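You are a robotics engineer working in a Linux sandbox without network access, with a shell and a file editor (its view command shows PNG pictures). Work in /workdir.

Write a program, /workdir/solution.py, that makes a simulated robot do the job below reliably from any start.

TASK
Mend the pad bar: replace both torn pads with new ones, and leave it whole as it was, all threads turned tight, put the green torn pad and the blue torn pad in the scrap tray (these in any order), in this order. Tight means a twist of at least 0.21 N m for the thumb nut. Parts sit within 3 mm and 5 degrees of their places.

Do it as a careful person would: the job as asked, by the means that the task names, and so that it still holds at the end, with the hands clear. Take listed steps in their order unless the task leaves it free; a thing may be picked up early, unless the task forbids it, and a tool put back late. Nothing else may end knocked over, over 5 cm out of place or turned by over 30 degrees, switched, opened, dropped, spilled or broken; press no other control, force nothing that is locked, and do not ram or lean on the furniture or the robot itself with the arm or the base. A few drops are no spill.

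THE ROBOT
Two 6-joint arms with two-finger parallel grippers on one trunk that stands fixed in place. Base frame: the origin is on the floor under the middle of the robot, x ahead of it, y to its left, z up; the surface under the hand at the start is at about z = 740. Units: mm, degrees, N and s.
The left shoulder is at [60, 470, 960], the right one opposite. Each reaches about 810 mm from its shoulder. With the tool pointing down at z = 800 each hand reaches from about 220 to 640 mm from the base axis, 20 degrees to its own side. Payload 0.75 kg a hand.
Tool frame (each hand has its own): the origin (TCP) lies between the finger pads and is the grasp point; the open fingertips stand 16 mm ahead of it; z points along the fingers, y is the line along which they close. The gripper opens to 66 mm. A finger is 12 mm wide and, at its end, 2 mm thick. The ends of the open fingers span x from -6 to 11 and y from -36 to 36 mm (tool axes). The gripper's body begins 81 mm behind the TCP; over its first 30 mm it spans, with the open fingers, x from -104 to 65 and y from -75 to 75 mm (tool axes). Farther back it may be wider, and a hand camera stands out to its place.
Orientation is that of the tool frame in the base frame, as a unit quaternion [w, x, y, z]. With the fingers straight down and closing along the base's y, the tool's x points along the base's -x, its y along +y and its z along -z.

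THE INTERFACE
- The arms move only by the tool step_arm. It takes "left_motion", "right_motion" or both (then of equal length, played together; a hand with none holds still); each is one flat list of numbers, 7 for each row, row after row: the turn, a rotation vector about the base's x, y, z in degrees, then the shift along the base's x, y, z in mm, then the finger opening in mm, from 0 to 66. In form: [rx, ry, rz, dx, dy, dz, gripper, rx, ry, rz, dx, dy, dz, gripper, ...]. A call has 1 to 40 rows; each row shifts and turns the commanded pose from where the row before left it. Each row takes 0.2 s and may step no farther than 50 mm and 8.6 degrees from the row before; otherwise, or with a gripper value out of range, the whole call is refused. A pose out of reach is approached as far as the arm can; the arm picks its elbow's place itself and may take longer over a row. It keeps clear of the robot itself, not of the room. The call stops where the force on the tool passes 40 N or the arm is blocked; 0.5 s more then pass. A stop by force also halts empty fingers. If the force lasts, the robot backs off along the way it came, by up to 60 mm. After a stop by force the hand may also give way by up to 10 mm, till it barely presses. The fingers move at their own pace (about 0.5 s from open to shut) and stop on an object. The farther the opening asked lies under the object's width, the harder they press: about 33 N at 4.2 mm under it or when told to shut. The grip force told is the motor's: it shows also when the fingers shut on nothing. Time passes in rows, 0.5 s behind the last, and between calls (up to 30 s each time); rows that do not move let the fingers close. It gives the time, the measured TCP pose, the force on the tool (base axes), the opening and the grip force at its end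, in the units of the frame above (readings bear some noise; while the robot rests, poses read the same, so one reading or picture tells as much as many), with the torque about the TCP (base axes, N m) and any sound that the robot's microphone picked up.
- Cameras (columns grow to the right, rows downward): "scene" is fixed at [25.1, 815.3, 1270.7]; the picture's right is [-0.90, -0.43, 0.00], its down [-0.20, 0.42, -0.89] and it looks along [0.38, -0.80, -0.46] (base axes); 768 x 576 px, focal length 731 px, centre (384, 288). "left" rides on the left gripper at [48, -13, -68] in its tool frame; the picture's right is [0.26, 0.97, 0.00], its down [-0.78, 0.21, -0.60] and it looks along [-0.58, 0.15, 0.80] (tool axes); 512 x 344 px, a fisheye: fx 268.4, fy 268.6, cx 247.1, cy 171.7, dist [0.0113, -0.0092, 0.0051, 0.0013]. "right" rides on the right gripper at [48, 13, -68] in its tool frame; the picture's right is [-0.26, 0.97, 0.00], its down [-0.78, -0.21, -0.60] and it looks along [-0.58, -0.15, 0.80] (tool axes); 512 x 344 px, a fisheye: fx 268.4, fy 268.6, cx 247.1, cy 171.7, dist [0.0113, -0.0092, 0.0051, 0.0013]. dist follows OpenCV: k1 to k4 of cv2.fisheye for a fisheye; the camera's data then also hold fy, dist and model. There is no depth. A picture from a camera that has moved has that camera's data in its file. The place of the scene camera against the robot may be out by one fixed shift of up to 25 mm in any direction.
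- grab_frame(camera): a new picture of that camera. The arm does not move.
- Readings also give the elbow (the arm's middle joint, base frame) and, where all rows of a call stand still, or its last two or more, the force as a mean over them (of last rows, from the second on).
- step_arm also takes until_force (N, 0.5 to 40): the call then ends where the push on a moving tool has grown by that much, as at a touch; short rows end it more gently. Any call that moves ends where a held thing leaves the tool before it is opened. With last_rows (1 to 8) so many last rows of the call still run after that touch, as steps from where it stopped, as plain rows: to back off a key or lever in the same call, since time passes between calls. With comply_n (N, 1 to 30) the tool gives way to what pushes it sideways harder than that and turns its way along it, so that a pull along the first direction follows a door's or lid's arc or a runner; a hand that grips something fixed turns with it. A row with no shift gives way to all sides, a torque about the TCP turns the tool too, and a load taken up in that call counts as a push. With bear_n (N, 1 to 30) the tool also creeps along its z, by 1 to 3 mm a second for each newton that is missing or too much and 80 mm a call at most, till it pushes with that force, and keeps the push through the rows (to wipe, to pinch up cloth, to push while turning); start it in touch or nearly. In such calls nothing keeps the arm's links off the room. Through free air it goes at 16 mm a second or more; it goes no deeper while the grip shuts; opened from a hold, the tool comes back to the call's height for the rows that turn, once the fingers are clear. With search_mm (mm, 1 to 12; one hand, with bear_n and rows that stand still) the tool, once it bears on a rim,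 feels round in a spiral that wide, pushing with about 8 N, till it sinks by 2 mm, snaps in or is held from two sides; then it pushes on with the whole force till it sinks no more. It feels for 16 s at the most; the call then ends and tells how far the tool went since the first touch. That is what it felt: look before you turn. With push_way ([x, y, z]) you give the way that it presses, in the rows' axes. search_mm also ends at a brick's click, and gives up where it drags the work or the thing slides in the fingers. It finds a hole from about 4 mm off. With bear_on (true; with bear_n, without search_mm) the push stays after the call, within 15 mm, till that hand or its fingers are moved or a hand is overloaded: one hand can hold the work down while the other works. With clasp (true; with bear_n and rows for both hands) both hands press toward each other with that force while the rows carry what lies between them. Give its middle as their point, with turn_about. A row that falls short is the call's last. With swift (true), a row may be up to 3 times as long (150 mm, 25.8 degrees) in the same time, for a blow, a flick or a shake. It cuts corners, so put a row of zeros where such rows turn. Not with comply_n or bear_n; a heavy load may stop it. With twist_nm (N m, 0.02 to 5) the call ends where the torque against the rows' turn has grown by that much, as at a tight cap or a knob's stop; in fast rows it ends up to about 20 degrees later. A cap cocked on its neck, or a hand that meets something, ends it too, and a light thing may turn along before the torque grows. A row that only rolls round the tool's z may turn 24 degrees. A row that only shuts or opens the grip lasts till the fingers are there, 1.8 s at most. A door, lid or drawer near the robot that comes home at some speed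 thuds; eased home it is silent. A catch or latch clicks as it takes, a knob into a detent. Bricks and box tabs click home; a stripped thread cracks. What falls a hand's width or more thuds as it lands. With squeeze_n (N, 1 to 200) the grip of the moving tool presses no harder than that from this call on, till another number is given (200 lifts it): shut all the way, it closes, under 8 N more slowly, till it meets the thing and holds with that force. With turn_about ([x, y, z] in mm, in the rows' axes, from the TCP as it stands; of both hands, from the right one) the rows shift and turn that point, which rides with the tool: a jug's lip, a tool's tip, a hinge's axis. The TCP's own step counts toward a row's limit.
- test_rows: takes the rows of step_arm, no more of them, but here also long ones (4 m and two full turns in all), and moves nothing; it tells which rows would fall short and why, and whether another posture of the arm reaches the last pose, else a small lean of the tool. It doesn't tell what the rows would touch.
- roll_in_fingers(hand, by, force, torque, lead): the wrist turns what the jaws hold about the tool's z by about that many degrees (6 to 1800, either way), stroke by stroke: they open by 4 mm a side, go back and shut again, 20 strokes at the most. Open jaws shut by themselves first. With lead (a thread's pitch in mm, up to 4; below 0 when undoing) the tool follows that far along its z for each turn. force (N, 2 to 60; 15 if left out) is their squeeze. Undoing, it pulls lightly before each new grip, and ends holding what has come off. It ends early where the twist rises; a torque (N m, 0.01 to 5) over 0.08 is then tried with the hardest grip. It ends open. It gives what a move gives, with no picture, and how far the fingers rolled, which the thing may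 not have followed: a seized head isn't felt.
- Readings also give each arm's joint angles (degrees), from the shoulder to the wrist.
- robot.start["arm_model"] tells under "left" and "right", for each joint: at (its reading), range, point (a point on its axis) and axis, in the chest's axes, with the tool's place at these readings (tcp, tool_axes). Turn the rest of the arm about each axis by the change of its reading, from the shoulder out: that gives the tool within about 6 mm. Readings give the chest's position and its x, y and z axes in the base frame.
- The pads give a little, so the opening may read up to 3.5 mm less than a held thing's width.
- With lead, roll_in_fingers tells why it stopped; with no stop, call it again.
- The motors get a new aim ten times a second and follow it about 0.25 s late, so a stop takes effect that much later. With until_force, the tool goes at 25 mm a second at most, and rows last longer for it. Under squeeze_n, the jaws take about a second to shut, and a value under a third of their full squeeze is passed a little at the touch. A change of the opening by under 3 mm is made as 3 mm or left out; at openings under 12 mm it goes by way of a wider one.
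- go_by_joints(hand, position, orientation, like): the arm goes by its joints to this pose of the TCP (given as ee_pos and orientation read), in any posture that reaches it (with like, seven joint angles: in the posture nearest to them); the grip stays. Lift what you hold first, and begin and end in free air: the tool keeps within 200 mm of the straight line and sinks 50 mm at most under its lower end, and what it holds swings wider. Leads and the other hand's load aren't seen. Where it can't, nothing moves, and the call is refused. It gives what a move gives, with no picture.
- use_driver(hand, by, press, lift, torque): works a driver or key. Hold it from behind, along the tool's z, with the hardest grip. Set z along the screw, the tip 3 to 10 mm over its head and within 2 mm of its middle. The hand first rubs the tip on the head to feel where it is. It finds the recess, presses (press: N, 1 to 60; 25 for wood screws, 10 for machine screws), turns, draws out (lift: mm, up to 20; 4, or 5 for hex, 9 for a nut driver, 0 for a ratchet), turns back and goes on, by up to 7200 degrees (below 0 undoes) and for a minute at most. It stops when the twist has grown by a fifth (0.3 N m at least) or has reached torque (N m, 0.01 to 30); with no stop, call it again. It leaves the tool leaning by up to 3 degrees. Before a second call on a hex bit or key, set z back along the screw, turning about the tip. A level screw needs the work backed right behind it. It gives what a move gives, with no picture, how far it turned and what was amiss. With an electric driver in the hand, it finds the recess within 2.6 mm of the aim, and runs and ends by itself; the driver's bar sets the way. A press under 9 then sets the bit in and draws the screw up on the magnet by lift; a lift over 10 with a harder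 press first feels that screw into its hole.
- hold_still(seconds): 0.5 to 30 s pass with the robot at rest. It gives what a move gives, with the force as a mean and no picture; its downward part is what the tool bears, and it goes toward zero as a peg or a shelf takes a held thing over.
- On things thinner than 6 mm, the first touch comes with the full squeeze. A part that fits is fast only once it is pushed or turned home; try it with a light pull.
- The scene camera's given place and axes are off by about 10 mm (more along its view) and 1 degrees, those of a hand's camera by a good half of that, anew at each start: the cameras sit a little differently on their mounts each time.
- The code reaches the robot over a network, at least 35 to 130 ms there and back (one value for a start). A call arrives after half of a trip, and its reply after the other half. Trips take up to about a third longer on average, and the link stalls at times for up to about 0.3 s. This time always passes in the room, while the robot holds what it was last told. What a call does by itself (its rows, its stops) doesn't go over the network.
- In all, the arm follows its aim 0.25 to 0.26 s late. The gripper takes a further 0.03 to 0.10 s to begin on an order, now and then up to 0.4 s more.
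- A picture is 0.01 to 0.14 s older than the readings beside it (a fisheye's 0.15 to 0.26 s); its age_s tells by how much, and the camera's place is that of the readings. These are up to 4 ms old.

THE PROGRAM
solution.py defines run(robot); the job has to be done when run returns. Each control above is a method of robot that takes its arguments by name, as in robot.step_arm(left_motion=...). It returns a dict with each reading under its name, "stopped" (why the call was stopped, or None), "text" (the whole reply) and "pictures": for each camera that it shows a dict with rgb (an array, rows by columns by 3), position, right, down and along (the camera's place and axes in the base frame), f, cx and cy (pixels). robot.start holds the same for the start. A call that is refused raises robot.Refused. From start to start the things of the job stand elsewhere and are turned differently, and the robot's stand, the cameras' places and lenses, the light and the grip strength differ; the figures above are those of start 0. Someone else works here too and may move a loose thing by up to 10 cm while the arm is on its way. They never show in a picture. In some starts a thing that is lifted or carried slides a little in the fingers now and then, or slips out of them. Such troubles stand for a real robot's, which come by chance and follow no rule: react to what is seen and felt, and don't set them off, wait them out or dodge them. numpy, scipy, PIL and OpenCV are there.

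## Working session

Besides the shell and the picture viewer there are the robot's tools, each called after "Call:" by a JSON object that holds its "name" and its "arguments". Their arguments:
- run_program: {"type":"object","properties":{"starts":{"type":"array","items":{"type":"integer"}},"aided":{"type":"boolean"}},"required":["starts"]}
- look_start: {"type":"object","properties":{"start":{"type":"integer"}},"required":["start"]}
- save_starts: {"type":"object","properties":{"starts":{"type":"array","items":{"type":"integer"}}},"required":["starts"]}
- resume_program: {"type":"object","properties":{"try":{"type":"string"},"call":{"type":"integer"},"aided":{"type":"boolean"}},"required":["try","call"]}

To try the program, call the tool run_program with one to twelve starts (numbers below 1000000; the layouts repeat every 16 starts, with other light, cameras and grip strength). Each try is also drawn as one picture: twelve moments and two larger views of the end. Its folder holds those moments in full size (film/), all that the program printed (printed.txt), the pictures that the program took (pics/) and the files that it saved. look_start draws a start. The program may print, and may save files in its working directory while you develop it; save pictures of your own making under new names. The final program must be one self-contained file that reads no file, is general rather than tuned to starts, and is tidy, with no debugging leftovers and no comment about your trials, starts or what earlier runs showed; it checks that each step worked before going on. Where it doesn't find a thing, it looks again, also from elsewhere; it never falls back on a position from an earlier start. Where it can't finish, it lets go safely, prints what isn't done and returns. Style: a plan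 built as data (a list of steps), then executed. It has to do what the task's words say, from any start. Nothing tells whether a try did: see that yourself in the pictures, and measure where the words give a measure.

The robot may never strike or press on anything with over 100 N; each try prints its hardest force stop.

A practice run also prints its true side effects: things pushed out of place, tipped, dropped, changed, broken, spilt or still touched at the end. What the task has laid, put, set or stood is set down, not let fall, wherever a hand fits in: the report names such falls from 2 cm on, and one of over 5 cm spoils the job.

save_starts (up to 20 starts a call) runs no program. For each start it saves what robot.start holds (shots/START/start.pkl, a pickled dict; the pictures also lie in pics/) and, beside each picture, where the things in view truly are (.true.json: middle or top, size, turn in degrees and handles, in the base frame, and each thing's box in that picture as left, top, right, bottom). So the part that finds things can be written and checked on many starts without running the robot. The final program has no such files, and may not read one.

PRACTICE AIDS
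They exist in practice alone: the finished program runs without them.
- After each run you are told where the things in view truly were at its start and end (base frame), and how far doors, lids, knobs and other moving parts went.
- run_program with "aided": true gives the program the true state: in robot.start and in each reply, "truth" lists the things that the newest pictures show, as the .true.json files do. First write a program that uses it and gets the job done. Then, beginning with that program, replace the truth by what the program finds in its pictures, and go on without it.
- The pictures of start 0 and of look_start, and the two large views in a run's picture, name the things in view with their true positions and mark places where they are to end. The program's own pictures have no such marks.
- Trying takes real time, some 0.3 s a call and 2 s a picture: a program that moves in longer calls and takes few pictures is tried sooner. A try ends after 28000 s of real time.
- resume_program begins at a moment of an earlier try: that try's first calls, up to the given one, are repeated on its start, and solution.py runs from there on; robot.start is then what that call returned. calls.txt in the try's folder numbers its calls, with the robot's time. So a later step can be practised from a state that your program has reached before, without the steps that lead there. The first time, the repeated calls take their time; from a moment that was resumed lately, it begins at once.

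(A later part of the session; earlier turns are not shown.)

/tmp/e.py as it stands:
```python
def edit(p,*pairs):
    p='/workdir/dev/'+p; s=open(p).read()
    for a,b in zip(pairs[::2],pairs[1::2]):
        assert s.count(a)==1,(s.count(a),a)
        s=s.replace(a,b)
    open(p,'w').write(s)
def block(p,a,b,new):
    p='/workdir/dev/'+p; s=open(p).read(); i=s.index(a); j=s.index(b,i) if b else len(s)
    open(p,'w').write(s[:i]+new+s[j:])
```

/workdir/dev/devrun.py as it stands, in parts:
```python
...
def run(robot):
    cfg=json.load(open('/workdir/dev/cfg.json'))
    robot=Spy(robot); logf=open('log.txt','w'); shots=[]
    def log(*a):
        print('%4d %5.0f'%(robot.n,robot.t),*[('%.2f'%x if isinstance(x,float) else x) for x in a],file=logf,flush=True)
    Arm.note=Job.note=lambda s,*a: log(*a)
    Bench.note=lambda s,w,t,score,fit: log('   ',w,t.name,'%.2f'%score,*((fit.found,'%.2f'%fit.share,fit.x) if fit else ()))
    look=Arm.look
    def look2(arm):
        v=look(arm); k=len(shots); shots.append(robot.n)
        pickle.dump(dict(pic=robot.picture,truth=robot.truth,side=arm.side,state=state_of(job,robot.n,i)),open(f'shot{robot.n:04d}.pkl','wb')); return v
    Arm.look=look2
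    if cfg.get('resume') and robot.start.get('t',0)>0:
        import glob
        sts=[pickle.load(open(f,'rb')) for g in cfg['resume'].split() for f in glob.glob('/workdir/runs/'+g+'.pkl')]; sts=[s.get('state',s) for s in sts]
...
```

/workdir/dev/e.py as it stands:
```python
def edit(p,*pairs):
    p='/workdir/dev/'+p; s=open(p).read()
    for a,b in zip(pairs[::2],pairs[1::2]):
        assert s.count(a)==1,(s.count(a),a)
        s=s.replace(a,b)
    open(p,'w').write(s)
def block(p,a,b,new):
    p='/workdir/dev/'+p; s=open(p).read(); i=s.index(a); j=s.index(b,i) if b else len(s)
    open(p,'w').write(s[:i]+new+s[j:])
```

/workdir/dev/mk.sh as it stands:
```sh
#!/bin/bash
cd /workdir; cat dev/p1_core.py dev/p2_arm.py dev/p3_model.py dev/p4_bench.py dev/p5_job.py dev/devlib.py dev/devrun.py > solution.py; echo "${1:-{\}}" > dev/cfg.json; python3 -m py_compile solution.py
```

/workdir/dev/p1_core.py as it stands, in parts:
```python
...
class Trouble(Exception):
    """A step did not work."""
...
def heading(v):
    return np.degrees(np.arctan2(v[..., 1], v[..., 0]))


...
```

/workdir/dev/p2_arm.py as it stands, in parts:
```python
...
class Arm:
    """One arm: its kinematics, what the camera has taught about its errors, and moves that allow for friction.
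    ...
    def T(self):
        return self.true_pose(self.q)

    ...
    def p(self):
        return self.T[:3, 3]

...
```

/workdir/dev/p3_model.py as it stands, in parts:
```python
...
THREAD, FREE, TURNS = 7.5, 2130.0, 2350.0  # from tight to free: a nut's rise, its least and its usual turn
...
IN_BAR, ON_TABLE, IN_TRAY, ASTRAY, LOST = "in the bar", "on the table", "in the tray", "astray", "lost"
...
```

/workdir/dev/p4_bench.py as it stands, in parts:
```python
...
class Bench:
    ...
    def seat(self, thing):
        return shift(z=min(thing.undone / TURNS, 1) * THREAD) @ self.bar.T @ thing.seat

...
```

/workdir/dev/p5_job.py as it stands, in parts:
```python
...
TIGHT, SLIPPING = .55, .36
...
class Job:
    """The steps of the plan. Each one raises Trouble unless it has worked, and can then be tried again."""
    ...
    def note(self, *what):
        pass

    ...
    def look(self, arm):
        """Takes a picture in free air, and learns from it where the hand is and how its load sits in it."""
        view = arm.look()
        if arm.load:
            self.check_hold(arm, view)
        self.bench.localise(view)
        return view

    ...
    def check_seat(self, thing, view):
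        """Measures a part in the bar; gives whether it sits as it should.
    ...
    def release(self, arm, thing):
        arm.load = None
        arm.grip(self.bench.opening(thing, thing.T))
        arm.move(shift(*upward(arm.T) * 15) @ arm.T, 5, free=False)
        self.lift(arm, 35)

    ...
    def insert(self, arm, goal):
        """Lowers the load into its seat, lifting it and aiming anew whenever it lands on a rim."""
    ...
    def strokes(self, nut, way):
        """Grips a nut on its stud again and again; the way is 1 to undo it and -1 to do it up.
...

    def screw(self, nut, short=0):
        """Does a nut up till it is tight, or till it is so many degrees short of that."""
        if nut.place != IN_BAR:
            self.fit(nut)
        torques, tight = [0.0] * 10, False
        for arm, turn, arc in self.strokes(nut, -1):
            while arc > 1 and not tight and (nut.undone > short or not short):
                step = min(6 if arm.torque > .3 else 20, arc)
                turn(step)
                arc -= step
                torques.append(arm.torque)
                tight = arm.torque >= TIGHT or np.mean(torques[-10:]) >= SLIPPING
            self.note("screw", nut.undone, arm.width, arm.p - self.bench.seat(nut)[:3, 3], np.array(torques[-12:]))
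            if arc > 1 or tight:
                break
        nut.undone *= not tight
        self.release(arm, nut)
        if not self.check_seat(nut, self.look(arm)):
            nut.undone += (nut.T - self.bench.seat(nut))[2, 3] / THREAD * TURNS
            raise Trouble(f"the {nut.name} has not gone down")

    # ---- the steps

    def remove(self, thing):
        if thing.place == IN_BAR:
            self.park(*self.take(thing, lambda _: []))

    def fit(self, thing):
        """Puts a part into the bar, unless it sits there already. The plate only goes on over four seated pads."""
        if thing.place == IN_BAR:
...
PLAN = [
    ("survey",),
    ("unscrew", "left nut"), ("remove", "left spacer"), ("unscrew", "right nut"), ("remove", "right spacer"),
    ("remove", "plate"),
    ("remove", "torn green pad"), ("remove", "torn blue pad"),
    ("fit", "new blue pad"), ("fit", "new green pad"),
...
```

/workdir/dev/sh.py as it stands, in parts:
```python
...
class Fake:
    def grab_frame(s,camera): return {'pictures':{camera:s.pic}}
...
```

Call:
{"name": "run_program", "arguments": {"starts": [98,101,104,106,108,128,129,131,134,135,139,143], "aided": true}}

```text
start 98: the program ran to its end; ended at 1412 s after 977 calls; force stops 0; side effects: none; picture: runs/051_start98/film.png
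truly, at the start (base frame, mm): silicone pad middle [377.0, 39.0, 763.0], turned -57.0 degrees; silicone pad middle [485.0, 82.0, 783.0], turned -90.0 degrees; silicone pad middle [485.0, 18.0, 783.0], turned -90.0 degrees; silicone pad middle [315.0, -82.0, 763.0], turned -107.0 degrees; clamp plate middle [485.0, 50.0, 776.0], turned -90.0 degrees; steel spacer middle [485.0, 192.0, 792.0], turned -90.0 degrees; steel spacer middle [485.0, -92.0, 792.0], turned -90.0 degrees; thumb nut middle [485.0, 192.0, 813.0], turned -90.0 degrees; thumb nut middle [485.0, -92.0, 813.0], turned -90.0 degrees; torn pad middle [485.0, 146.0, 783.0], turned -90.0 degrees; torn pad middle [485.0, -46.0, 783.0], turned -90.0 degrees; scrap tray top [452.0, -359.0, 744.0], turned -96.0 degrees; scrap tray middle [452.0, -359.0, 755.0], turned -96.0 degrees; pad bar leaflet middle [678.0, 56.0, 873.0], turned -80.0 degrees
truly, at the end (base frame, mm): silicone pad middle [485.0, 145.0, 783.0], turned -90.0 degrees; silicone pad middle [485.0, 82.0, 783.0], turned -90.0 degrees; silicone pad middle [485.0, 18.0, 783.0], turned -90.0 degrees; silicone pad middle [486.0, -46.0, 783.0], turned 0.0 degrees; clamp plate middle [485.0, 50.0, 776.0], turned -90.0 degrees; steel spacer middle [486.0, 192.0, 792.0], turned -151.0 degrees; steel spacer middle [484.0, -92.0, 792.0], turned -88.0 degrees; thumb nut middle [485.0, 192.0, 813.0], turned -69.0 degrees; thumb nut middle [485.0, -92.0, 813.0], turned 74.0 degrees; torn pad middle [464.0, -329.0, 767.0], turned -154.0 degrees; torn pad middle [459.0, -404.0, 767.0], turned -21.0 degrees; scrap tray top [452.0, -359.0, 744.0], turned -96.0 degrees; scrap tray middle [452.0, -359.0, 755.0], turned -96.0 degrees
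fit plate: injected slip
steps 22 real 1311 s cpu 113 MB 306

start 101: the program ran to its end; ended at 1384 s after 939 calls; force stops 0; side effects: none; picture: runs/051_start101/film.png
truly, at the start (base frame, mm): silicone pad middle [339.0, 185.0, 763.0], turned -72.0 degrees; silicone pad middle [435.0, 132.0, 783.0], turned -90.0 degrees; silicone pad middle [435.0, 68.0, 783.0], turned -90.0 degrees; silicone pad middle [310.0, -348.0, 763.0], turned -50.0 degrees; clamp plate middle [435.0, 100.0, 776.0], turned -90.0 degrees; steel spacer middle [435.0, 242.0, 792.0], turned -90.0 degrees; steel spacer middle [435.0, -42.0, 792.0], turned -90.0 degrees; thumb nut middle [435.0, 242.0, 813.0], turned -90.0 degrees; thumb nut middle [435.0, -42.0, 813.0], turned -90.0 degrees; torn pad middle [435.0, 196.0, 783.0], turned -90.0 degrees; torn pad middle [435.0, 4.0, 783.0], turned -90.0 degrees; scrap tray top [510.0, -225.0, 744.0], turned -90.0 degrees; pad bar leaflet middle [606.0, 173.0, 873.0], turned -92.0 degrees; scrap tray middle [510.0, -225.0, 755.0], turned -90.0 degrees
truly, at the end (base frame, mm): silicone pad middle [436.0, 196.0, 783.0], turned -90.0 degrees; silicone pad middle [435.0, 132.0, 783.0], turned -90.0 degrees; silicone pad middle [435.0, 68.0, 783.0], turned -90.0 degrees; silicone pad middle [435.0, 4.0, 783.0], turned 180.0 degrees; clamp plate middle [434.0, 100.0, 776.0], turned -90.0 degrees; steel spacer middle [434.0, -42.0, 792.0], turned -64.0 degrees; thumb nut middle [435.0, 242.0, 813.0], turned -59.0 degrees; thumb nut middle [435.0, -42.0, 813.0], turned 53.0 degrees; torn pad middle [500.0, -258.0, 767.0], turned -150.0 degrees; torn pad middle [500.0, -182.0, 767.0], turned -15.0 degrees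; scrap tray middle [510.0, -225.0, 755.0], turned -90.0 degrees; pad bar leaflet middle [606.0, 173.0, 873.0], turned -92.0 degrees
fit plate: injected slip
steps 22 real 1269 s cpu 105 MB 306

start 104: the program ran to its end; ended at 1800 s after 1219 calls; force stops 0; side effects: none; picture: runs/051_start104/film.png
truly, at the start (base frame, mm): silicone pad middle [401.0, 183.0, 763.0], turned 43.0 degrees; silicone pad middle [535.0, 232.0, 783.0], turned -90.0 degrees; silicone pad middle [535.0, 168.0, 783.0], turned -90.0 degrees; silicone pad middle [476.0, -139.0, 763.0], turned 162.0 degrees; clamp plate middle [535.0, 200.0, 776.0], turned -90.0 degrees; steel spacer middle [535.0, 342.0, 792.0], turned -90.0 degrees; steel spacer middle [535.0, 58.0, 792.0], turned -90.0 degrees; thumb nut middle [535.0, 342.0, 813.0], turned -90.0 degrees; thumb nut middle [535.0, 58.0, 813.0], turned -90.0 degrees; torn pad middle [535.0, 296.0, 783.0], turned -90.0 degrees; torn pad middle [535.0, 104.0, 783.0], turned -90.0 degrees; scrap tray top [610.0, -125.0, 744.0], turned -90.0 degrees; scrap tray middle [610.0, -125.0, 755.0], turned -90.0 degrees; pad bar leaflet middle [725.0, 254.0, 873.0], turned -85.0 degrees
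truly, at the end (base frame, mm): silicone pad middle [536.0, 295.0, 783.0], turned 0.0 degrees; silicone pad middle [535.0, 232.0, 783.0], turned -90.0 degrees; silicone pad middle [535.0, 167.0, 783.0], turned -90.0 degrees; silicone pad middle [535.0, 103.0, 783.0], turned 180.0 degrees; clamp plate middle [536.0, 199.0, 776.0], turned -90.0 degrees; steel spacer middle [535.0, 342.0, 792.0], turned -154.0 degrees; steel spacer middle [535.0, 57.0, 792.0], turned -91.0 degrees; thumb nut middle [535.0, 342.0, 813.0], turned 109.0 degrees; thumb nut middle [535.0, 58.0, 813.0], turned -134.0 degrees; torn pad middle [591.0, -155.0, 767.0], turned -180.0 degrees; torn pad middle [625.0, -88.0, 767.0], turned -135.0 degrees; scrap tray top [611.0, -124.0, 744.0], turned -90.0 degrees
remove plate: injected slip
steps 22 real 1577 s cpu 117 MB 306

start 106: the program ran to its end; ended at 1896 s after 1224 calls; force stops 0; side effects: none; picture: runs/051_start106/film.png
truly, at the start (base frame, mm): silicone pad middle [448.0, -95.0, 763.0], turned 129.0 degrees; silicone pad middle [535.0, 182.0, 783.0], turned -90.0 degrees; silicone pad middle [535.0, 118.0, 783.0], turned -90.0 degrees; silicone pad middle [470.0, -235.0, 763.0], turned -51.0 degrees; clamp plate middle [535.0, 150.0, 776.0], turned -90.0 degrees; steel spacer middle [535.0, 292.0, 792.0], turned -90.0 degrees; steel spacer middle [535.0, 8.0, 792.0], turned -90.0 degrees; thumb nut middle [535.0, 292.0, 813.0], turned -90.0 degrees; thumb nut middle [535.0, 8.0, 813.0], turned -90.0 degrees; torn pad middle [535.0, 246.0, 783.0], turned -90.0 degrees; torn pad middle [535.0, 54.0, 783.0], turned -90.0 degrees; scrap tray top [610.0, -175.0, 744.0], turned -90.0 degrees;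 scrap tray middle [610.0, -175.0, 755.0], turned -90.0 degrees
truly, at the end (base frame, mm): silicone pad middle [536.0, 246.0, 783.0], turned 90.0 degrees; silicone pad middle [535.0, 182.0, 783.0], turned -90.0 degrees; silicone pad middle [535.0, 118.0, 783.0], turned -90.0 degrees; silicone pad middle [535.0, 54.0, 783.0], turned 0.0 degrees; clamp plate middle [535.0, 150.0, 776.0], turned -90.0 degrees; steel spacer middle [535.0, 292.0, 792.0], turned -151.0 degrees; steel spacer middle [535.0, 8.0, 792.0], turned 120.0 degrees; thumb nut middle [535.0, 292.0, 813.0], turned 10.0 degrees; thumb nut middle [535.0, 8.0, 813.0], turned 133.0 degrees; torn pad middle [589.0, -206.0, 767.0], turned -179.0 degrees; torn pad middle [610.0, -141.0, 767.0], turned -119.0 degrees; scrap tray top [610.0, -175.0, 744.0], turned -90.0 degrees
steps 22 real 1605 s cpu 114 MB 306

start 108: the program ran to its end; ended at 1378 s after 946 calls; force stops 0; side effects: none; picture: runs/051_start108/film.png
truly, at the start (base frame, mm): silicone pad middle [255.0, 72.0, 763.0], turned -86.0 degrees; silicone pad middle [385.0, 232.0, 783.0], turned -90.0 degrees; silicone pad middle [385.0, 168.0, 783.0], turned -90.0 degrees; silicone pad middle [354.0, -103.0, 763.0], turned -65.0 degrees; clamp plate middle [385.0, 200.0, 776.0], turned -90.0 degrees; steel spacer middle [385.0, 342.0, 792.0], turned -90.0 degrees; steel spacer middle [385.0, 58.0, 792.0], turned -90.0 degrees; thumb nut middle [385.0, 342.0, 813.0], turned -90.0 degrees; thumb nut middle [385.0, 58.0, 813.0], turned -90.0 degrees; torn pad middle [385.0, 296.0, 783.0], turned -90.0 degrees; torn pad middle [385.0, 104.0, 783.0], turned -90.0 degrees; scrap tray top [460.0, -125.0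, 744.0], turned -90.0 degrees; scrap tray middle [460.0, -125.0, 755.0], turned -90.0 degrees; pad bar leaflet middle [654.0, 307.0, 873.0], turned -74.0 degrees
truly, at the end (base frame, mm): silicone pad middle [385.0, 295.0, 783.0], turned 180.0 degrees; silicone pad middle [385.0, 232.0, 783.0], turned -90.0 degrees; silicone pad middle [385.0, 168.0, 783.0], turned -90.0 degrees; silicone pad middle [385.0, 104.0, 783.0], turned -90.0 degrees; clamp plate middle [385.0, 200.0, 776.0], turned -90.0 degrees; steel spacer middle [385.0, 342.0, 792.0], turned 150.0 degrees; steel spacer middle [385.0, 58.0, 792.0], turned -97.0 degrees; thumb nut middle [385.0, 342.0, 813.0], turned -173.0 degrees; thumb nut middle [385.0, 58.0, 813.0], turned -52.0 degrees; torn pad middle [450.0, -157.0, 767.0], turned -44.0 degrees; torn pad middle [449.0, -80.0, 767.0], turned -15.0 degrees; scrap tray top [461.0, -125.0, 744.0], turned -90.0 degrees; scrap tray middle [461.0, -125.0, 755.0], turned -90.0 degrees; pad bar leaflet middle [654.0, 307.0, 873.0], turned -74.0 degrees
fit plate: injected slip
steps 22 real 1249 s cpu 101 MB 298

start 128: the program ran to its end; ended at 1629 s after 1107 calls; force stops 0; side effects: none; picture: runs/051_start128/film.png
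truly, at the start (base frame, mm): silicone pad middle [280.0, 40.0, 763.0], turned 159.0 degrees; silicone pad middle [435.0, 232.0, 783.0], turned -90.0 degrees; silicone pad middle [435.0, 168.0, 783.0], turned -90.0 degrees; silicone pad middle [365.0, -190.0, 763.0], turned 163.0 degrees; clamp plate middle [435.0, 200.0, 776.0], turned -90.0 degrees; steel spacer middle [435.0, 342.0, 792.0], turned -90.0 degrees; steel spacer middle [435.0, 58.0, 792.0], turned -90.0 degrees; thumb nut middle [435.0, 342.0, 813.0], turned -90.0 degrees; thumb nut middle [435.0, 58.0, 813.0], turned -90.0 degrees; torn pad middle [435.0, 296.0, 783.0], turned -90.0 degrees; torn pad middle [435.0, 104.0, 783.0], turned -90.0 degrees; scrap tray top [510.0, -125.0, 744.0], turned -90.0 degrees; pad bar leaflet middle [668.0, 259.0, 873.0], turned -86.0 degrees; scrap tray middle [510.0, -125.0, 755.0], turned -90.0 degrees
truly, at the end (base frame, mm): silicone pad middle [435.0, 296.0, 783.0], turned 90.0 degrees; silicone pad middle [435.0, 232.0, 783.0], turned -90.0 degrees; silicone pad middle [435.0, 168.0, 783.0], turned -90.0 degrees; silicone pad middle [435.0, 104.0, 783.0], turned 90.0 degrees; clamp plate middle [435.0, 201.0, 776.0], turned -90.0 degrees; steel spacer middle [435.0, 342.0, 792.0], turned -91.0 degrees; steel spacer middle [434.0, 58.0, 792.0], turned 91.0 degrees; thumb nut middle [435.0, 342.0, 813.0], turned -23.0 degrees; thumb nut middle [435.0, 58.0, 813.0], turned -121.0 degrees; torn pad middle [490.0, -158.0, 767.0], turned -90.0 degrees; torn pad middle [500.0, -92.0, 767.0], turned -105.0 degrees; scrap tray middle [510.0, -125.0, 755.0], turned -90.0 degrees; pad bar leaflet middle [668.0, 259.0, 873.0], turned -86.0 degrees
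remove plate: injected slip
fit new green pad: the new green pad is not where it was
fit plate: the left arm stopped: the held thing left the tool
fit plate: no hand can move the plate
steps 22 real 1472 s cpu 154 MB 307

start 129: the program ran to its end; ended at 1406 s after 984 calls; force stops 0; side effects: none; picture: runs/051_start129/film.png
truly, at the start (base frame, mm): silicone pad middle [594.0, 130.0, 763.0], turned 72.0 degrees; silicone pad middle [485.0, 232.0, 783.0], turned -90.0 degrees; silicone pad middle [485.0, 168.0, 783.0], turned -90.0 degrees; silicone pad middle [407.0, 136.0, 763.0], turned 85.0 degrees; clamp plate middle [485.0, 200.0, 776.0], turned -90.0 degrees; steel spacer middle [485.0, 342.0, 792.0], turned -90.0 degrees; steel spacer middle [485.0, 58.0, 792.0], turned -90.0 degrees; thumb nut middle [485.0, 342.0, 813.0], turned -90.0 degrees; thumb nut middle [485.0, 58.0, 813.0], turned -90.0 degrees; torn pad middle [485.0, 296.0, 783.0], turned -90.0 degrees; torn pad middle [485.0, 104.0, 783.0], turned -90.0 degrees; scrap tray top [422.0, -204.0, 744.0], turned -149.0 degrees; scrap tray middle [422.0, -204.0, 755.0], turned -149.0 degrees
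truly, at the end (base frame, mm): silicone pad middle [485.0, 296.0, 783.0], turned 0.0 degrees; silicone pad middle [485.0, 232.0, 783.0], turned -90.0 degrees; silicone pad middle [486.0, 168.0, 783.0], turned -90.0 degrees; silicone pad middle [484.0, 103.0, 783.0], turned 0.0 degrees; clamp plate middle [485.0, 199.0, 776.0], turned -90.0 degrees; steel spacer middle [485.0, 342.0, 792.0], turned -129.0 degrees; steel spacer middle [485.0, 58.0, 792.0], turned 58.0 degrees; thumb nut middle [485.0, 342.0, 813.0], turned 12.0 degrees; thumb nut middle [485.0, 58.0, 813.0], turned 149.0 degrees; torn pad middle [457.0, -195.0, 767.0], turned -148.0 degrees; torn pad middle [411.0, -224.0, 767.0], turned -149.0 degrees; scrap tray middle [422.0, -204.0, 755.0], turned -149.0 degrees
remove plate: injected slip
steps 22 real 1317 s cpu 104 MB 307

start 131: the program ran to its end; ended at 1862 s after 1200 calls; force stops 0; side effects: none; picture: runs/051_start131/film.png
truly, at the start (base frame, mm): silicone pad middle [418.0, -76.0, 763.0], turned -32.0 degrees; silicone pad middle [485.0, 232.0, 783.0], turned -90.0 degrees; silicone pad middle [485.0, 168.0, 783.0], turned -90.0 degrees; silicone pad middle [440.0, -233.0, 763.0], turned 130.0 degrees; clamp plate middle [485.0, 200.0, 776.0], turned -90.0 degrees; steel spacer middle [485.0, 342.0, 792.0], turned -90.0 degrees; steel spacer middle [485.0, 58.0, 792.0], turned -90.0 degrees; thumb nut middle [485.0, 342.0, 813.0], turned -90.0 degrees; thumb nut middle [485.0, 58.0, 813.0], turned -90.0 degrees; torn pad middle [485.0, 296.0, 783.0], turned -90.0 degrees; torn pad middle [485.0, 104.0, 783.0], turned -90.0 degrees; scrap tray top [560.0, -125.0, 744.0], turned -90.0 degrees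; pad bar leaflet middle [690.0, 264.0, 873.0], turned -88.0 degrees; scrap tray middle [560.0, -125.0, 755.0], turned -90.0 degrees
truly, at the end (base frame, mm): silicone pad middle [485.0, 296.0, 783.0], turned 90.0 degrees; silicone pad middle [485.0, 232.0, 783.0], turned -90.0 degrees; silicone pad middle [485.0, 168.0, 783.0], turned -90.0 degrees; silicone pad middle [486.0, 104.0, 783.0], turned 90.0 degrees; clamp plate middle [485.0, 200.0, 776.0], turned -90.0 degrees; steel spacer middle [485.0, 58.0, 792.0], turned -95.0 degrees; thumb nut middle [485.0, 58.0, 813.0], turned -131.0 degrees; torn pad middle [539.0, -157.0, 767.0], turned 180.0 degrees; torn pad middle [561.0, -93.0, 767.0], turned -120.0 degrees; scrap tray top [560.0, -125.0, 744.0], turned -90.0 degrees; pad bar leaflet middle [690.0, 264.0, 873.0], turned -88.0 degrees; scrap tray middle [560.0, -125.0, 755.0], turned -90.0 degrees
fit plate: injected slip
steps 22 real 1554 s cpu 111 MB 306

start 134: the program ran to its end; ended at 1437 s after 981 calls; force stops 0; side effects: none; picture: runs/051_start134/film.png
truly, at the start (base frame, mm): silicone pad middle [230.0, -100.0, 763.0], turned 135.0 degrees; silicone pad middle [335.0, 182.0, 783.0], turned -90.0 degrees; silicone pad middle [335.0, 118.0, 783.0], turned -90.0 degrees; silicone pad middle [439.0, 152.0, 763.0], turned -63.0 degrees; clamp plate middle [335.0, 150.0, 776.0], turned -90.0 degrees; steel spacer middle [335.0, 292.0, 792.0], turned -90.0 degrees; steel spacer middle [335.0, 8.0, 792.0], turned -90.0 degrees; thumb nut middle [335.0, 292.0, 813.0], turned -90.0 degrees; thumb nut middle [335.0, 8.0, 813.0], turned -90.0 degrees; torn pad middle [335.0, 246.0, 783.0], turned -90.0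 degrees; torn pad middle [335.0, 54.0, 783.0], turned -90.0 degrees; scrap tray top [326.0, -260.0, 744.0], turned -157.0 degrees; scrap tray middle [326.0, -260.0, 755.0], turned -157.0 degrees; pad bar leaflet middle [597.0, 158.0, 873.0], turned -88.0 degrees
truly, at the end (base frame, mm): silicone pad middle [336.0, 246.0, 783.0], turned 0.0 degrees; silicone pad middle [335.0, 182.0, 783.0], turned -90.0 degrees; silicone pad middle [335.0, 118.0, 783.0], turned -90.0 degrees; silicone pad middle [335.0, 54.0, 783.0], turned -90.0 degrees; clamp plate middle [335.0, 151.0, 776.0], turned -90.0 degrees; steel spacer middle [336.0, 291.0, 792.0], turned -151.0 degrees; steel spacer middle [334.0, 8.0, 792.0], turned -82.0 degrees; thumb nut middle [335.0, 292.0, 813.0], turned -2.0 degrees; thumb nut middle [335.0, 8.0, 813.0], turned 172.0 degrees; torn pad middle [364.0, -232.0, 767.0], turned 38.0 degrees; torn pad middle [319.0, -262.0, 767.0], turned -51.0 degrees; scrap tray top [327.0, -259.0, 744.0], turned -157.0 degrees; scrap tray middle [327.0, -259.0, 755.0], turned -157.0 degrees; pad bar leaflet middle [597.0, 158.0, 873.0], turned -88.0 degrees
fit plate: injected slip
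steps 22 real 1353 s cpu 132 MB 306

start 135: the program ran to its end; ended at 1603 s after 1024 calls; force stops 0; side effects: none; picture: runs/051_start135/film.png
truly, at the start (base frame, mm): silicone pad middle [329.0, -267.0, 763.0], turned 145.0 degrees; silicone pad middle [385.0, 182.0, 783.0], turned -90.0 degrees; silicone pad middle [385.0, 118.0, 783.0], turned -90.0 degrees; silicone pad middle [303.0, 79.0, 763.0], turned -158.0 degrees; clamp plate middle [385.0, 150.0, 776.0], turned -90.0 degrees; steel spacer middle [385.0, 292.0, 792.0], turned -90.0 degrees; steel spacer middle [385.0, 8.0, 792.0], turned -90.0 degrees; thumb nut middle [385.0, 292.0, 813.0], turned -90.0 degrees; thumb nut middle [385.0, 8.0, 813.0], turned -90.0 degrees; torn pad middle [385.0, 246.0, 783.0], turned -90.0 degrees; torn pad middle [385.0, 54.0, 783.0], turned -90.0 degrees; scrap tray top [460.0, -175.0, 744.0], turned -90.0 degrees; scrap tray middle [460.0, -175.0, 755.0], turned -90.0 degrees; pad bar leaflet middle [595.0, 259.0, 873.0], turned -87.0 degrees
truly, at the end (base frame, mm): silicone pad middle [386.0, 246.0, 783.0], turned 90.0 degrees; silicone pad middle [385.0, 182.0, 783.0], turned -90.0 degrees; silicone pad middle [385.0, 118.0, 783.0], turned -90.0 degrees; silicone pad middle [386.0, 53.0, 783.0], turned 90.0 degrees; clamp plate middle [385.0, 150.0, 776.0], turned -90.0 degrees; steel spacer middle [385.0, 9.0, 792.0], turned 154.0 degrees; thumb nut middle [385.0, 8.0, 813.0], turned -2.0 degrees; torn pad middle [472.0, -207.0, 767.0], turned -150.0 degrees; torn pad middle [440.0, -141.0, 767.0], turned -180.0 degrees; scrap tray middle [461.0, -175.0, 755.0], turned -90.0 degrees; pad bar leaflet middle [595.0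, 259.0, 873.0], turned -87.0 degrees
fit plate: injected slip
fit plate: no hand can move the plate
steps 22 real 1458 s cpu 157 MB 306

start 139: the program ran to its end; ended at 1459 s after 940 calls; force stops 0; side effects: none; picture: runs/051_start139/film.png
truly, at the start (base frame, mm): silicone pad middle [297.0, -62.0, 763.0], turned 155.0 degrees; silicone pad middle [385.0, 132.0, 783.0], turned -90.0 degrees; silicone pad middle [385.0, 68.0, 783.0], turned -90.0 degrees; silicone pad middle [256.0, -304.0, 763.0], turned -79.0 degrees; clamp plate middle [385.0, 100.0, 776.0], turned -90.0 degrees; steel spacer middle [385.0, 242.0, 792.0], turned -90.0 degrees; steel spacer middle [385.0, -42.0, 792.0], turned -90.0 degrees; thumb nut middle [385.0, 242.0, 813.0], turned -90.0 degrees; thumb nut middle [385.0, -42.0, 813.0], turned -90.0 degrees; torn pad middle [385.0, 196.0, 783.0], turned -90.0 degrees; torn pad middle [385.0, 4.0, 783.0], turned -90.0 degrees; scrap tray top [460.0, -225.0, 744.0], turned -90.0 degrees; pad bar leaflet middle [541.0, 173.0, 873.0], turned -90.0 degrees; scrap tray middle [460.0, -225.0, 755.0], turned -90.0 degrees
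truly, at the end (base frame, mm): silicone pad middle [385.0, 196.0, 783.0], turned 89.0 degrees; silicone pad middle [385.0, 132.0, 783.0], turned -90.0 degrees; silicone pad middle [385.0, 68.0, 783.0], turned -90.0 degrees; silicone pad middle [385.0, 4.0, 783.0], turned 180.0 degrees; clamp plate middle [384.0, 100.0, 776.0], turned -90.0 degrees; steel spacer middle [385.0, 242.0, 792.0], turned -150.0 degrees; steel spacer middle [386.0, -41.0, 792.0], turned -28.0 degrees; thumb nut middle [385.0, 242.0, 813.0], turned 4.0 degrees; thumb nut middle [385.0, -42.0, 813.0], turned 119.0 degrees; torn pad middle [450.0, -257.0, 767.0], turned -150.0 degrees; torn pad middle [472.0, -192.0, 767.0], turned -30.0 degrees; scrap tray top [460.0, -225.0, 744.0], turned -90.0 degrees; scrap tray middle [460.0, -225.0, 755.0], turned -90.0 degrees; pad bar leaflet middle [541.0, 173.0, 873.0], turned -90.0 degrees
remove plate: injected slip
steps 22 real 1355 s cpu 168 MB 298

start 143: the program ran to its end; ended at 1469 s after 948 calls; force stops 0; side effects: none; picture: runs/051_start143/film.png
truly, at the start (base frame, mm): silicone pad middle [253.0, -99.0, 763.0], turned -2.0 degrees; silicone pad middle [385.0, 132.0, 783.0], turned -90.0 degrees; silicone pad middle [385.0, 68.0, 783.0], turned -90.0 degrees; silicone pad middle [298.0, 130.0, 763.0], turned -94.0 degrees; clamp plate middle [385.0, 100.0, 776.0], turned -90.0 degrees; steel spacer middle [385.0, 242.0, 792.0], turned -90.0 degrees; steel spacer middle [385.0, -42.0, 792.0], turned -90.0 degrees; thumb nut middle [385.0, 242.0, 813.0], turned -90.0 degrees; thumb nut middle [385.0, -42.0, 813.0], turned -90.0 degrees; torn pad middle [385.0, 196.0, 783.0], turned -90.0 degrees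; torn pad middle [385.0, 4.0, 783.0], turned -90.0 degrees; scrap tray top [460.0, -225.0, 744.0], turned -90.0 degrees; pad bar leaflet middle [602.0, 115.0, 873.0], turned -81.0 degrees; scrap tray middle [460.0, -225.0, 755.0], turned -90.0 degrees
truly, at the end (base frame, mm): silicone pad middle [386.0, 196.0, 783.0], turned 0.0 degrees; silicone pad middle [385.0, 132.0, 783.0], turned -90.0 degrees; silicone pad middle [385.0, 68.0, 783.0], turned -90.0 degrees; silicone pad middle [386.0, 4.0, 783.0], turned -180.0 degrees; clamp plate middle [385.0, 99.0, 776.0], turned -90.0 degrees; steel spacer middle [385.0, 242.0, 792.0], turned -151.0 degrees; steel spacer middle [384.0, -42.0, 792.0], turned -29.0 degrees; thumb nut middle [385.0, 242.0, 813.0], turned 6.0 degrees; thumb nut middle [385.0, -42.0, 813.0], turned 109.0 degrees; torn pad middle [448.0, -256.0, 767.0], turned -150.0 degrees; torn pad middle [473.0, -191.0, 767.0], turned -45.0 degrees; scrap tray top [460.0, -225.0, 744.0], turned -90.0 degrees; scrap tray middle [460.0, -225.0, 755.0], turned -90.0 degrees
remove plate: injected slip
steps 22 real 1296 s cpu 115 MB 306
```

```bash
cd /workdir; cat > dev/tq.py <<'EOF'
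import glob,re,sys,numpy as np
np.set_printoptions(precision=2,linewidth=200)
for d in sorted(sum((glob.glob('/workdir/runs/'+r) for r in sys.argv[1].split()),[])):
    steps={}; s=None
    for l in open(d+'/log.txt'):
        if '=====' in l: s=int(l.split()[3])
        if ' screw ' in l and '=====' not in l:
            m=re.match(r' *\d+ +\d+ screw (\S+) (\S+) \[.*?\] \[(.*)\]',l); steps.setdefault(s,[]).append((float(m[1]),float(m[2]),np.array(m[3].split(),float)))
    out=[]
    for s in (16,17,18):
        if s not in steps: continue
        r=steps[s]; early=np.concatenate([x[2] for x in r[:-1] if x[0]>260] or [[0]]); early=early[early!=0]; base=np.median(early) if len(early) else np.nan
        t=r[-1][2]; t=t[t!=0]
        out.append((f'b{base:.2f} u{r[-1][0]:3.0f} ' if s<18 else '')+' '.join('%02d'%(100*x) for x in t[-7:])+(' SLIP' if t[-1]<.55 else ''))
    print(d[-12:].replace('_start','/'),' | '.join(f'{o:36s}' for o in out))
EOF
python3 dev/tq.py '048* 050* 051*'
```

```text
048/101 
048/102 b0.18 u 92 24 26 17 28 28 44 56      | b0.18 u116 31 43 24 27 41 33 60      | 61                                  
048/104 
048/106 
048/107 b0.11 u 77 20 14 30 40 49 45 65      | b0.16 u127 37 33 41 42 42 46 44 SLIP | 66                                  
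048/108 
048/109 b0.15 u 90 20 17 18 27 50 52 61      | b0.12 u135 23 25 24 27 38 49 69      | 67                                  
048/111 b0.15 u 83 26 20 23 23 36 52 57      | b0.17 u 78 40 27 36 41 37 49 78      | 64                                  
/048/96 b0.10 u 72 20 18 17 44 44 48 55      | b0.16 u160 28 30 41 37 38 45 73      | 61                                  
/048/97 b0.17 u 70 15 19 39 44 54 53 69      | b0.18 u153 32 28 41 49 40 42 69      | 61                                  
/048/98 
/048/99 b0.14 u 29 24 21 35 40 45 55 56      | b0.12 u101 34 28 36 50 48 50 44 SLIP | 55                                  
050/117 b0.13 u 75 21 23 38 39 43 49 66      | b0.19 u158 28 28 28 40 33 44 69      | 56                                  
050/124 b0.20 u 78 16 12 24 28 50 43 60      | b0.16 u146 33 37 43 45 49 43 41 SLIP | 67                                  
050/125 b0.15 u 64 18 15 26 44 45 49 68      | b0.12 u 81 19 16 21 21 22 40 65      | 61                                  
050/126 b0.15 u  0 21 21 23 36 44 40 57      | b0.14 u164 21 28 32 38 32 42 64      | 65                                  
051/101 b0.13 u 80 20 23 24 40 45 49 56      | b0.16 u112 40 37 39 43 46 52 36 SLIP | 64                                  
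051/104 b0.13 u  0 13 17 34 38 45 51 60      | b0.14 u145 18 26 24 19 28 28 56      | 73                                  
051/106 b0.14 u 92 16 18 19 40 37 46 56      | b0.11 u 84 34 49 43 37 17 49 51 SLIP | 67                                  
051/108 b0.17 u  0 25 31 36 38 44 34 57      | b0.21 u120 32 33 34 36 41 44 45 SLIP | 67                                  
051/128 b0.14 u 54 33 43 50 48 51 53 40 SLIP | b0.17 u  0 40 33 37 33 40 49 48 SLIP | 56                                  
051/129 b0.18 u 97 17 20 25 38 46 51 56      | b0.16 u159 25 27 37 42 44 49 76      | 65                                  
051/131 b0.14 u  0 13 15 13 22 19 38 56      | b0.15 u141 23 22 35 38 24 41 71      | 61                                  
051/134 b0.16 u 80 12 28 28 38 50 48 68      | b0.17 u  0 36 35 38 32 42 41 45 SLIP | 61                                  
051/135 b0.12 u 15 21 15 16 16 34 27 68      | b0.17 u164 36 41 44 38 42 34 68      | 64                                  
051/139 b0.10 u 83 18 13 27 37 40 28 71      | b0.18 u150 34 27 39 48 38 30 62      | 68                                  
051/143 b0.19 u 89 15 19 23 24 28 54 60      | b0.17 u171 31 43 42 41 50 32 51 SLIP | 66                                  
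/051/98 b0.12 u 73 15 22 37 37 36 45 59      | b0.17 u148 26 30 33 21 23 54 67      | 69                                  
```

```bash
cd /workdir; cat > /tmp/ed.py <<'EOF'
import sys; sys.path.insert(0,'/workdir/dev')
from e import *
block('p5_job.py','    def screw(self','    # ---- the steps','''    def screw(self, nut, short=0):
        """Does a nut up till it is tight, or till it is so many degrees short of that.

        Under a lasting twist the fingers creep round the knob, so they then grip it anew.
        """
        if nut.place != IN_BAR:
            self.fit(nut)
        slips = 0
        for arm, turn, arc in self.strokes(nut, -1):
            torques = [0.0] * 6
            while arc > 1 and torques[-1] < TIGHT and np.mean(torques[-6:]) < SLIPPING and (nut.undone > short or not short):
                step = min(6 if torques[-1] > .3 else 20, arc)
                turn(step)
                arc -= step
                torques.append(arm.torque)
            slips += np.mean(torques[-6:]) >= SLIPPING
            tight = torques[-1] >= TIGHT or slips > 3
            self.note("screw", nut.undone, arm.width, arm.p - self.bench.seat(nut)[:3, 3], np.array(torques[6:][-12:]))
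            if tight or short and nut.undone <= short:
                break
        nut.undone *= not tight
        self.release(arm, nut)
        if not self.check_seat(nut, self.look(arm)):
            nut.undone += (nut.T - self.bench.seat(nut))[2, 3] / THREAD * TURNS
            raise Trouble(f"the {nut.name} has not gone down")

''')
edit('devrun.py','''    Arm.note=Job.note=lambda s,*a: log(*a)
''','''    def jnote(s,*a):
        log(*a)
        if a[0]=='screw' and a[1]<400 and cfg.get('yaw'):
            arm=job.out[0]; robot.r.grab_frame(camera=arm.side); tr=robot.r.grab_frame(camera=arm.side).get('truth') or []
            ts=[t for t in tr if t['name']=='thumb nut' and norm(np.array(t['centre'][:2])-arm.p[:2])<70]
            log('YAW',ts and ts[0]['yaw'],'hand %.0f'%heading(arm.T[:3,1]))
    Arm.note=Job.note=jnote
    if cfg.get('yaw'): PLAN[19:19]=[('screw','right nut'),('screw','right nut'),('screw','left nut')]
''')
edit('devrun.py','robot.r.grab_frame(camera=arm.side); tr=','tr=')
EOF
python3 /tmp/ed.py; dev/mk.sh '{"yaw":1,"last":22}'
```

```text
(no output)
```

Call:
{"name": "run_program", "arguments": {"starts": [108,134,143,124], "aided": true}}

```text
start 108: the program ran to its end; ended at 1247 s after 891 calls; force stops 0; side effects: none; picture: runs/052_start108/film.png
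truly, at the start (base frame, mm): silicone pad middle [255.0, 72.0, 763.0], turned -86.0 degrees; silicone pad middle [385.0, 232.0, 783.0], turned -90.0 degrees; silicone pad middle [385.0, 168.0, 783.0], turned -90.0 degrees; silicone pad middle [354.0, -103.0, 763.0], turned -65.0 degrees; clamp plate middle [385.0, 200.0, 776.0], turned -90.0 degrees; steel spacer middle [385.0, 342.0, 792.0], turned -90.0 degrees; steel spacer middle [385.0, 58.0, 792.0], turned -90.0 degrees; thumb nut middle [385.0, 342.0, 813.0], turned -90.0 degrees; thumb nut middle [385.0, 58.0, 813.0], turned -90.0 degrees; torn pad middle [385.0, 296.0, 783.0], turned -90.0 degrees; torn pad middle [385.0, 104.0, 783.0], turned -90.0 degrees; scrap tray top [460.0, -125.0, 744.0], turned -90.0 degrees; scrap tray middle [460.0, -125.0, 755.0], turned -90.0 degrees; pad bar leaflet middle [654.0, 307.0, 873.0], turned -74.0 degrees
truly, at the end (base frame, mm): silicone pad middle [385.0, 295.0, 783.0], turned 180.0 degrees; silicone pad middle [385.0, 232.0, 783.0], turned -90.0 degrees; silicone pad middle [385.0, 168.0, 783.0], turned -90.0 degrees; silicone pad middle [385.0, 103.0, 783.0], turned -90.0 degrees; clamp plate middle [385.0, 200.0, 776.0], turned -90.0 degrees; steel spacer middle [385.0, 342.0, 792.0], turned 150.0 degrees; steel spacer middle [385.0, 57.0, 792.0], turned -152.0 degrees; thumb nut middle [385.0, 342.0, 813.0], turned -172.0 degrees; thumb nut middle [385.0, 58.0, 813.0], turned 59.0 degrees; torn pad middle [547.0, 625.0, 763.0], turned -90.0 degrees; torn pad middle [281.0, 262.0, 763.0], turned -90.0 degrees; scrap tray top [460.0, -125.0, 744.0], turned -90.0 degrees; pad bar leaflet middle [654.0, 307.0, 873.0], turned -74.0 degrees; scrap tray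 middle [460.0, -125.0, 755.0], turned -90.0 degrees
steps 22 real 1002 s cpu 80 MB 306

start 134: the program ran to its end; ended at 1567 s after 1082 calls; force stops 0; side effects: none; picture: runs/052_start134/film.png
truly, at the start (base frame, mm): silicone pad middle [230.0, -100.0, 763.0], turned 135.0 degrees; silicone pad middle [335.0, 182.0, 783.0], turned -90.0 degrees; silicone pad middle [335.0, 118.0, 783.0], turned -90.0 degrees; silicone pad middle [439.0, 152.0, 763.0], turned -63.0 degrees; clamp plate middle [335.0, 150.0, 776.0], turned -90.0 degrees; steel spacer middle [335.0, 292.0, 792.0], turned -90.0 degrees; steel spacer middle [335.0, 8.0, 792.0], turned -90.0 degrees; thumb nut middle [335.0, 292.0, 813.0], turned -90.0 degrees; thumb nut middle [335.0, 8.0, 813.0], turned -90.0 degrees; torn pad middle [335.0, 246.0, 783.0], turned -90.0 degrees; torn pad middle [335.0, 54.0, 783.0], turned -90.0 degrees; scrap tray top [326.0, -260.0, 744.0], turned -157.0 degrees; scrap tray middle [326.0, -260.0, 755.0], turned -157.0 degrees; pad bar leaflet middle [597.0, 158.0, 873.0], turned -88.0 degrees
truly, at the end (base frame, mm): silicone pad middle [334.0, 245.0, 783.0], turned 90.0 degrees; silicone pad middle [335.0, 182.0, 783.0], turned -90.0 degrees; silicone pad middle [335.0, 118.0, 783.0], turned -90.0 degrees; silicone pad middle [336.0, 53.0, 783.0], turned 0.0 degrees; clamp plate middle [335.0, 150.0, 776.0], turned -90.0 degrees; steel spacer middle [335.0, 293.0, 792.0], turned -157.0 degrees; steel spacer middle [334.0, 7.0, 792.0], turned 26.0 degrees; thumb nut middle [335.0, 292.0, 813.0], turned -122.0 degrees; thumb nut middle [335.0, 8.0, 813.0], turned -32.0 degrees; torn pad middle [346.0, 396.0, 763.0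], turned -15.0 degrees; torn pad middle [522.0, 637.0, 763.0], turned -89.0 degrees; scrap tray top [326.0, -260.0, 744.0], turned -157.0 degrees; scrap tray middle [326.0, -260.0, 755.0], turned -157.0 degrees; pad bar leaflet middle [597.0, 158.0, 873.0], turned -88.0 degrees
remove right spacer: the right arm stopped: the held thing left the tool
remove right spacer: the right spacer is nowhere to be seen
remove plate: the left arm stopped: the held thing left the tool
fit plate: no hand can move the plate
steps 22 real 1271 s cpu 134 MB 377

start 143: the program ran to its end; ended at 1438 s after 950 calls; force stops 0; side effects: none; picture: runs/052_start143/film.png
truly, at the start (base frame, mm): silicone pad middle [253.0, -99.0, 763.0], turned -2.0 degrees; silicone pad middle [385.0, 132.0, 783.0], turned -90.0 degrees; silicone pad middle [385.0, 68.0, 783.0], turned -90.0 degrees; silicone pad middle [298.0, 130.0, 763.0], turned -94.0 degrees; clamp plate middle [385.0, 100.0, 776.0], turned -90.0 degrees; steel spacer middle [385.0, 242.0, 792.0], turned -90.0 degrees; steel spacer middle [385.0, -42.0, 792.0], turned -90.0 degrees; thumb nut middle [385.0, 242.0, 813.0], turned -90.0 degrees; thumb nut middle [385.0, -42.0, 813.0], turned -90.0 degrees; torn pad middle [385.0, 196.0, 783.0], turned -90.0 degrees; torn pad middle [385.0, 4.0, 783.0], turned -90.0 degrees; scrap tray top [460.0, -225.0, 744.0], turned -90.0 degrees; pad bar leaflet middle [602.0, 115.0, 873.0], turned -81.0 degrees; scrap tray middle [460.0, -225.0, 755.0], turned -90.0 degrees
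truly, at the end (base frame, mm): silicone pad middle [385.0, 196.0, 783.0], turned 0.0 degrees; silicone pad middle [385.0, 132.0, 783.0], turned -90.0 degrees; silicone pad middle [385.0, 68.0, 783.0], turned -90.0 degrees; silicone pad middle [385.0, 4.0, 783.0], turned 180.0 degrees; clamp plate middle [385.0, 100.0, 776.0], turned -90.0 degrees; steel spacer middle [385.0, 241.0, 792.0], turned -151.0 degrees; steel spacer middle [384.0, -42.0, 792.0], turned -32.0 degrees; thumb nut middle [385.0, 242.0, 813.0], turned -6.0 degrees; thumb nut middle [385.0, -42.0, 813.0], turned 52.0 degrees; torn pad middle [292.0, 303.0, 763.0], turned -45.0 degrees; torn pad middle [556.0, -389.0, 763.0], turned -90.0 degrees; scrap tray top [460.0, -225.0, 744.0], turned -90.0 degrees; pad bar leaflet middle [602.0, 115.0, 873.0], turned -81.0 degrees; scrap tray middle [460.0, -225.0, 755.0], turned -90.0 degrees
remove plate: the left arm stopped: the held thing left the tool
steps 22 real 1137 s cpu 93 MB 298

start 124: the program ran to its end; ended at 1277 s after 910 calls; force stops 0; side effects: none; picture: runs/052_start124/film.png
truly, at the start (base frame, mm): silicone pad middle [255.0, 72.0, 763.0], turned -86.0 degrees; silicone pad middle [385.0, 232.0, 783.0], turned -90.0 degrees; silicone pad middle [385.0, 168.0, 783.0], turned -90.0 degrees; silicone pad middle [354.0, -103.0, 763.0], turned -65.0 degrees; clamp plate middle [385.0, 200.0, 776.0], turned -90.0 degrees; steel spacer middle [385.0, 342.0, 792.0], turned -90.0 degrees; steel spacer middle [385.0, 58.0, 792.0], turned -90.0 degrees; thumb nut middle [385.0, 342.0, 813.0], turned -90.0 degrees; thumb nut middle [385.0, 58.0, 813.0], turned -90.0 degrees; torn pad middle [385.0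, 296.0, 783.0], turned -90.0 degrees; torn pad middle [385.0, 104.0, 783.0], turned -90.0 degrees; scrap tray top [460.0, -125.0, 744.0], turned -90.0 degrees; scrap tray middle [460.0, -125.0, 755.0], turned -90.0 degrees; pad bar leaflet middle [654.0, 307.0, 873.0], turned -74.0 degrees
truly, at the end (base frame, mm): silicone pad middle [385.0, 296.0, 783.0], turned 180.0 degrees; silicone pad middle [385.0, 232.0, 783.0], turned -90.0 degrees; silicone pad middle [385.0, 168.0, 783.0], turned -90.0 degrees; silicone pad middle [385.0, 104.0, 783.0], turned -90.0 degrees; clamp plate middle [385.0, 200.0, 776.0], turned -90.0 degrees; steel spacer middle [385.0, 342.0, 792.0], turned 151.0 degrees; steel spacer middle [384.0, 58.0, 792.0], turned 179.0 degrees; thumb nut middle [385.0, 342.0, 813.0], turned 122.0 degrees; thumb nut middle [385.0, 58.0, 813.0], turned -116.0 degrees; torn pad middle [279.0, 262.0, 763.0], turned -90.0 degrees; scrap tray top [461.0, -125.0, 744.0], turned -90.0 degrees; pad bar leaflet middle [654.0, 307.0, 873.0], turned -74.0 degrees; scrap tray middle [461.0, -125.0, 755.0], turned -90.0 degrees
fit plate: no hand can move the plate
steps 22 real 1053 s cpu 89 MB 298
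```

```bash
cd /workdir; for d in runs/052*; do echo $d; awk '/===== 16/{p=1} p' $d/log.txt | grep -E "=====|YAW| screw " | awk '!(/ screw / && !/=====/ && $4>400)' | sed -E 's/^ *[0-9]+ +[0-9]+ //; s/screw ([0-9.]+) [0-9.]+ \[[^]]*\]/  u\1/' | tr '\n' ' ' | sed 's/=====/\n=====/g; s/ u/\n   u/g; s/0\././g' | cut -c1-150; echo; done
```

```text
runs/052_start108

===== 16 screw left nut  
   u288.95 [.09 .05 .1  .1  .22 .15 .21 .24 .19 .21 .2  .21] YAW 14.00 hand -80  
   u0 [.11 .11 .09 .12 .15 .16 .23 .27 .17 .23 .17 .37] YAW -155.00 hand -79  
   u0 [.62] YAW -172.00 hand -159 
===== 17 screw right nut  
   u222.27 [.29 .27 .26 .28 .25 .24 .25 .32 .24 .25 .3  .29] YAW 102.00 hand -111  
   u158.27 [.37 .44 .44 .4  .26 .71] YAW 59.00 hand 126 
===== 18 screw left nut  
   u0 [.69] YAW -172.00 hand -161 
===== 19 screw right nut  
   u0 [.72] YAW 59.00 hand 130 
===== 20 screw right nut  
   u0 [.76] YAW 59.00 hand 131 
===== 21 screw left nut  
   u0 [.69] YAW -172.00 hand -161 

runs/052_start124

===== 16 screw left nut  
   u29.00 [.16 .2  .23 .22 .26 .21 .17 .19 .22 .19 .23 .23] YAW 78.00 hand -80  
   u0 [.16 .21 .21 .23 .27 .16 .26 .22 .26 .2  .16 .31] YAW 142.00 hand -79  
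   u0 [.54 .76] YAW 122.00 hand -165 
===== 17 screw right nut  
   u216.89 [.19 .16 .19 .22 .27 .31 .32 .32 .25 .24 .32 .24] YAW 41.00 hand -111  
   u78.89 [.33 .25 .31 .33 .36 .33 .3  .34 .37 .41 .38 .44] YAW -95.00 hand 53  
   u52.89 [.48 .72] YAW -117.00 hand 164 
===== 18 screw left nut  
   u0 [.74] YAW 122.00 hand -166 
===== 19 screw right nut  
   u0 [.65] YAW -117.00 hand 135 
===== 20 screw right nut  
   u0 [.69] YAW -117.00 hand 136 
===== 21 screw left nut  
   u0 [.57] YAW 122.00 hand -165 

runs/052_start134

===== 16 screw left nut  
   u277.22 [.19 .2  .12 .14 .16 .25 .13 .22 .22 .13 .1  .2 ] YAW -178.00 hand -93  
   u0 [.08 .16 .08 .11 .13 .22 .15 .3  .19 .33 .3  .48] YAW -107.00 hand -92  
   u0 [.7] YAW -123.00 hand -171 
===== 17 screw right nut  
   u206.46 [.32 .26 .26 .3  .31 .23 .17 .25 .25 .29 .35 .33] YAW 34.00 hand -119  
   u142.46 [.3  .39 .4  .37 .39 .44] YAW -19.00 hand 118  
   u116.46 [.55 .77] YAW -32.00 hand 156 
===== 18 screw left nut  
   u0 [.62] YAW -122.00 hand 129 
===== 19 screw right nut  
   u0 [.63] YAW -32.00 hand 160 
===== 20 screw right nut  
   u0 [.77] YAW -32.00 hand 159 
===== 21 screw left nut  
   u0 [.6] YAW -122.00 hand 129 

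runs/052_start143

===== 16 screw left nut  
   u274.87 [.13 .22 .08 .2  .19 .26 .17 .2  .17 .25 .16 .16] YAW 179.00 hand -94  
   u82.87 [.2  .11 .23 .12 .16 .14 .28 .25 .55 .53 .55] YAW 2.00 hand 15  
   u62.87 [.73] YAW -6.00 hand -173 
===== 17 screw right nut  
   u211.30 [.26 .26 .26 .28 .24 .25 .22 .27 .29 .3  .28 .32] YAW 144.00 hand -6  
   u141.30 [.29 .34 .34 .35 .34 .38 .42] YAW 75.00 hand -135  
   u115.30 [.45 .67] YAW 52.00 hand -90 
===== 18 screw left nut  
   u0 [.64] YAW -6.00 hand 127 
===== 19 screw right nut  
   u0 [.69] YAW 52.00 hand -115 
===== 20 screw right nut  
   u0 [.59] YAW 52.00 hand -114 
===== 21 screw left nut  
   u0 [.65] YAW -6.00 hand -173 
```

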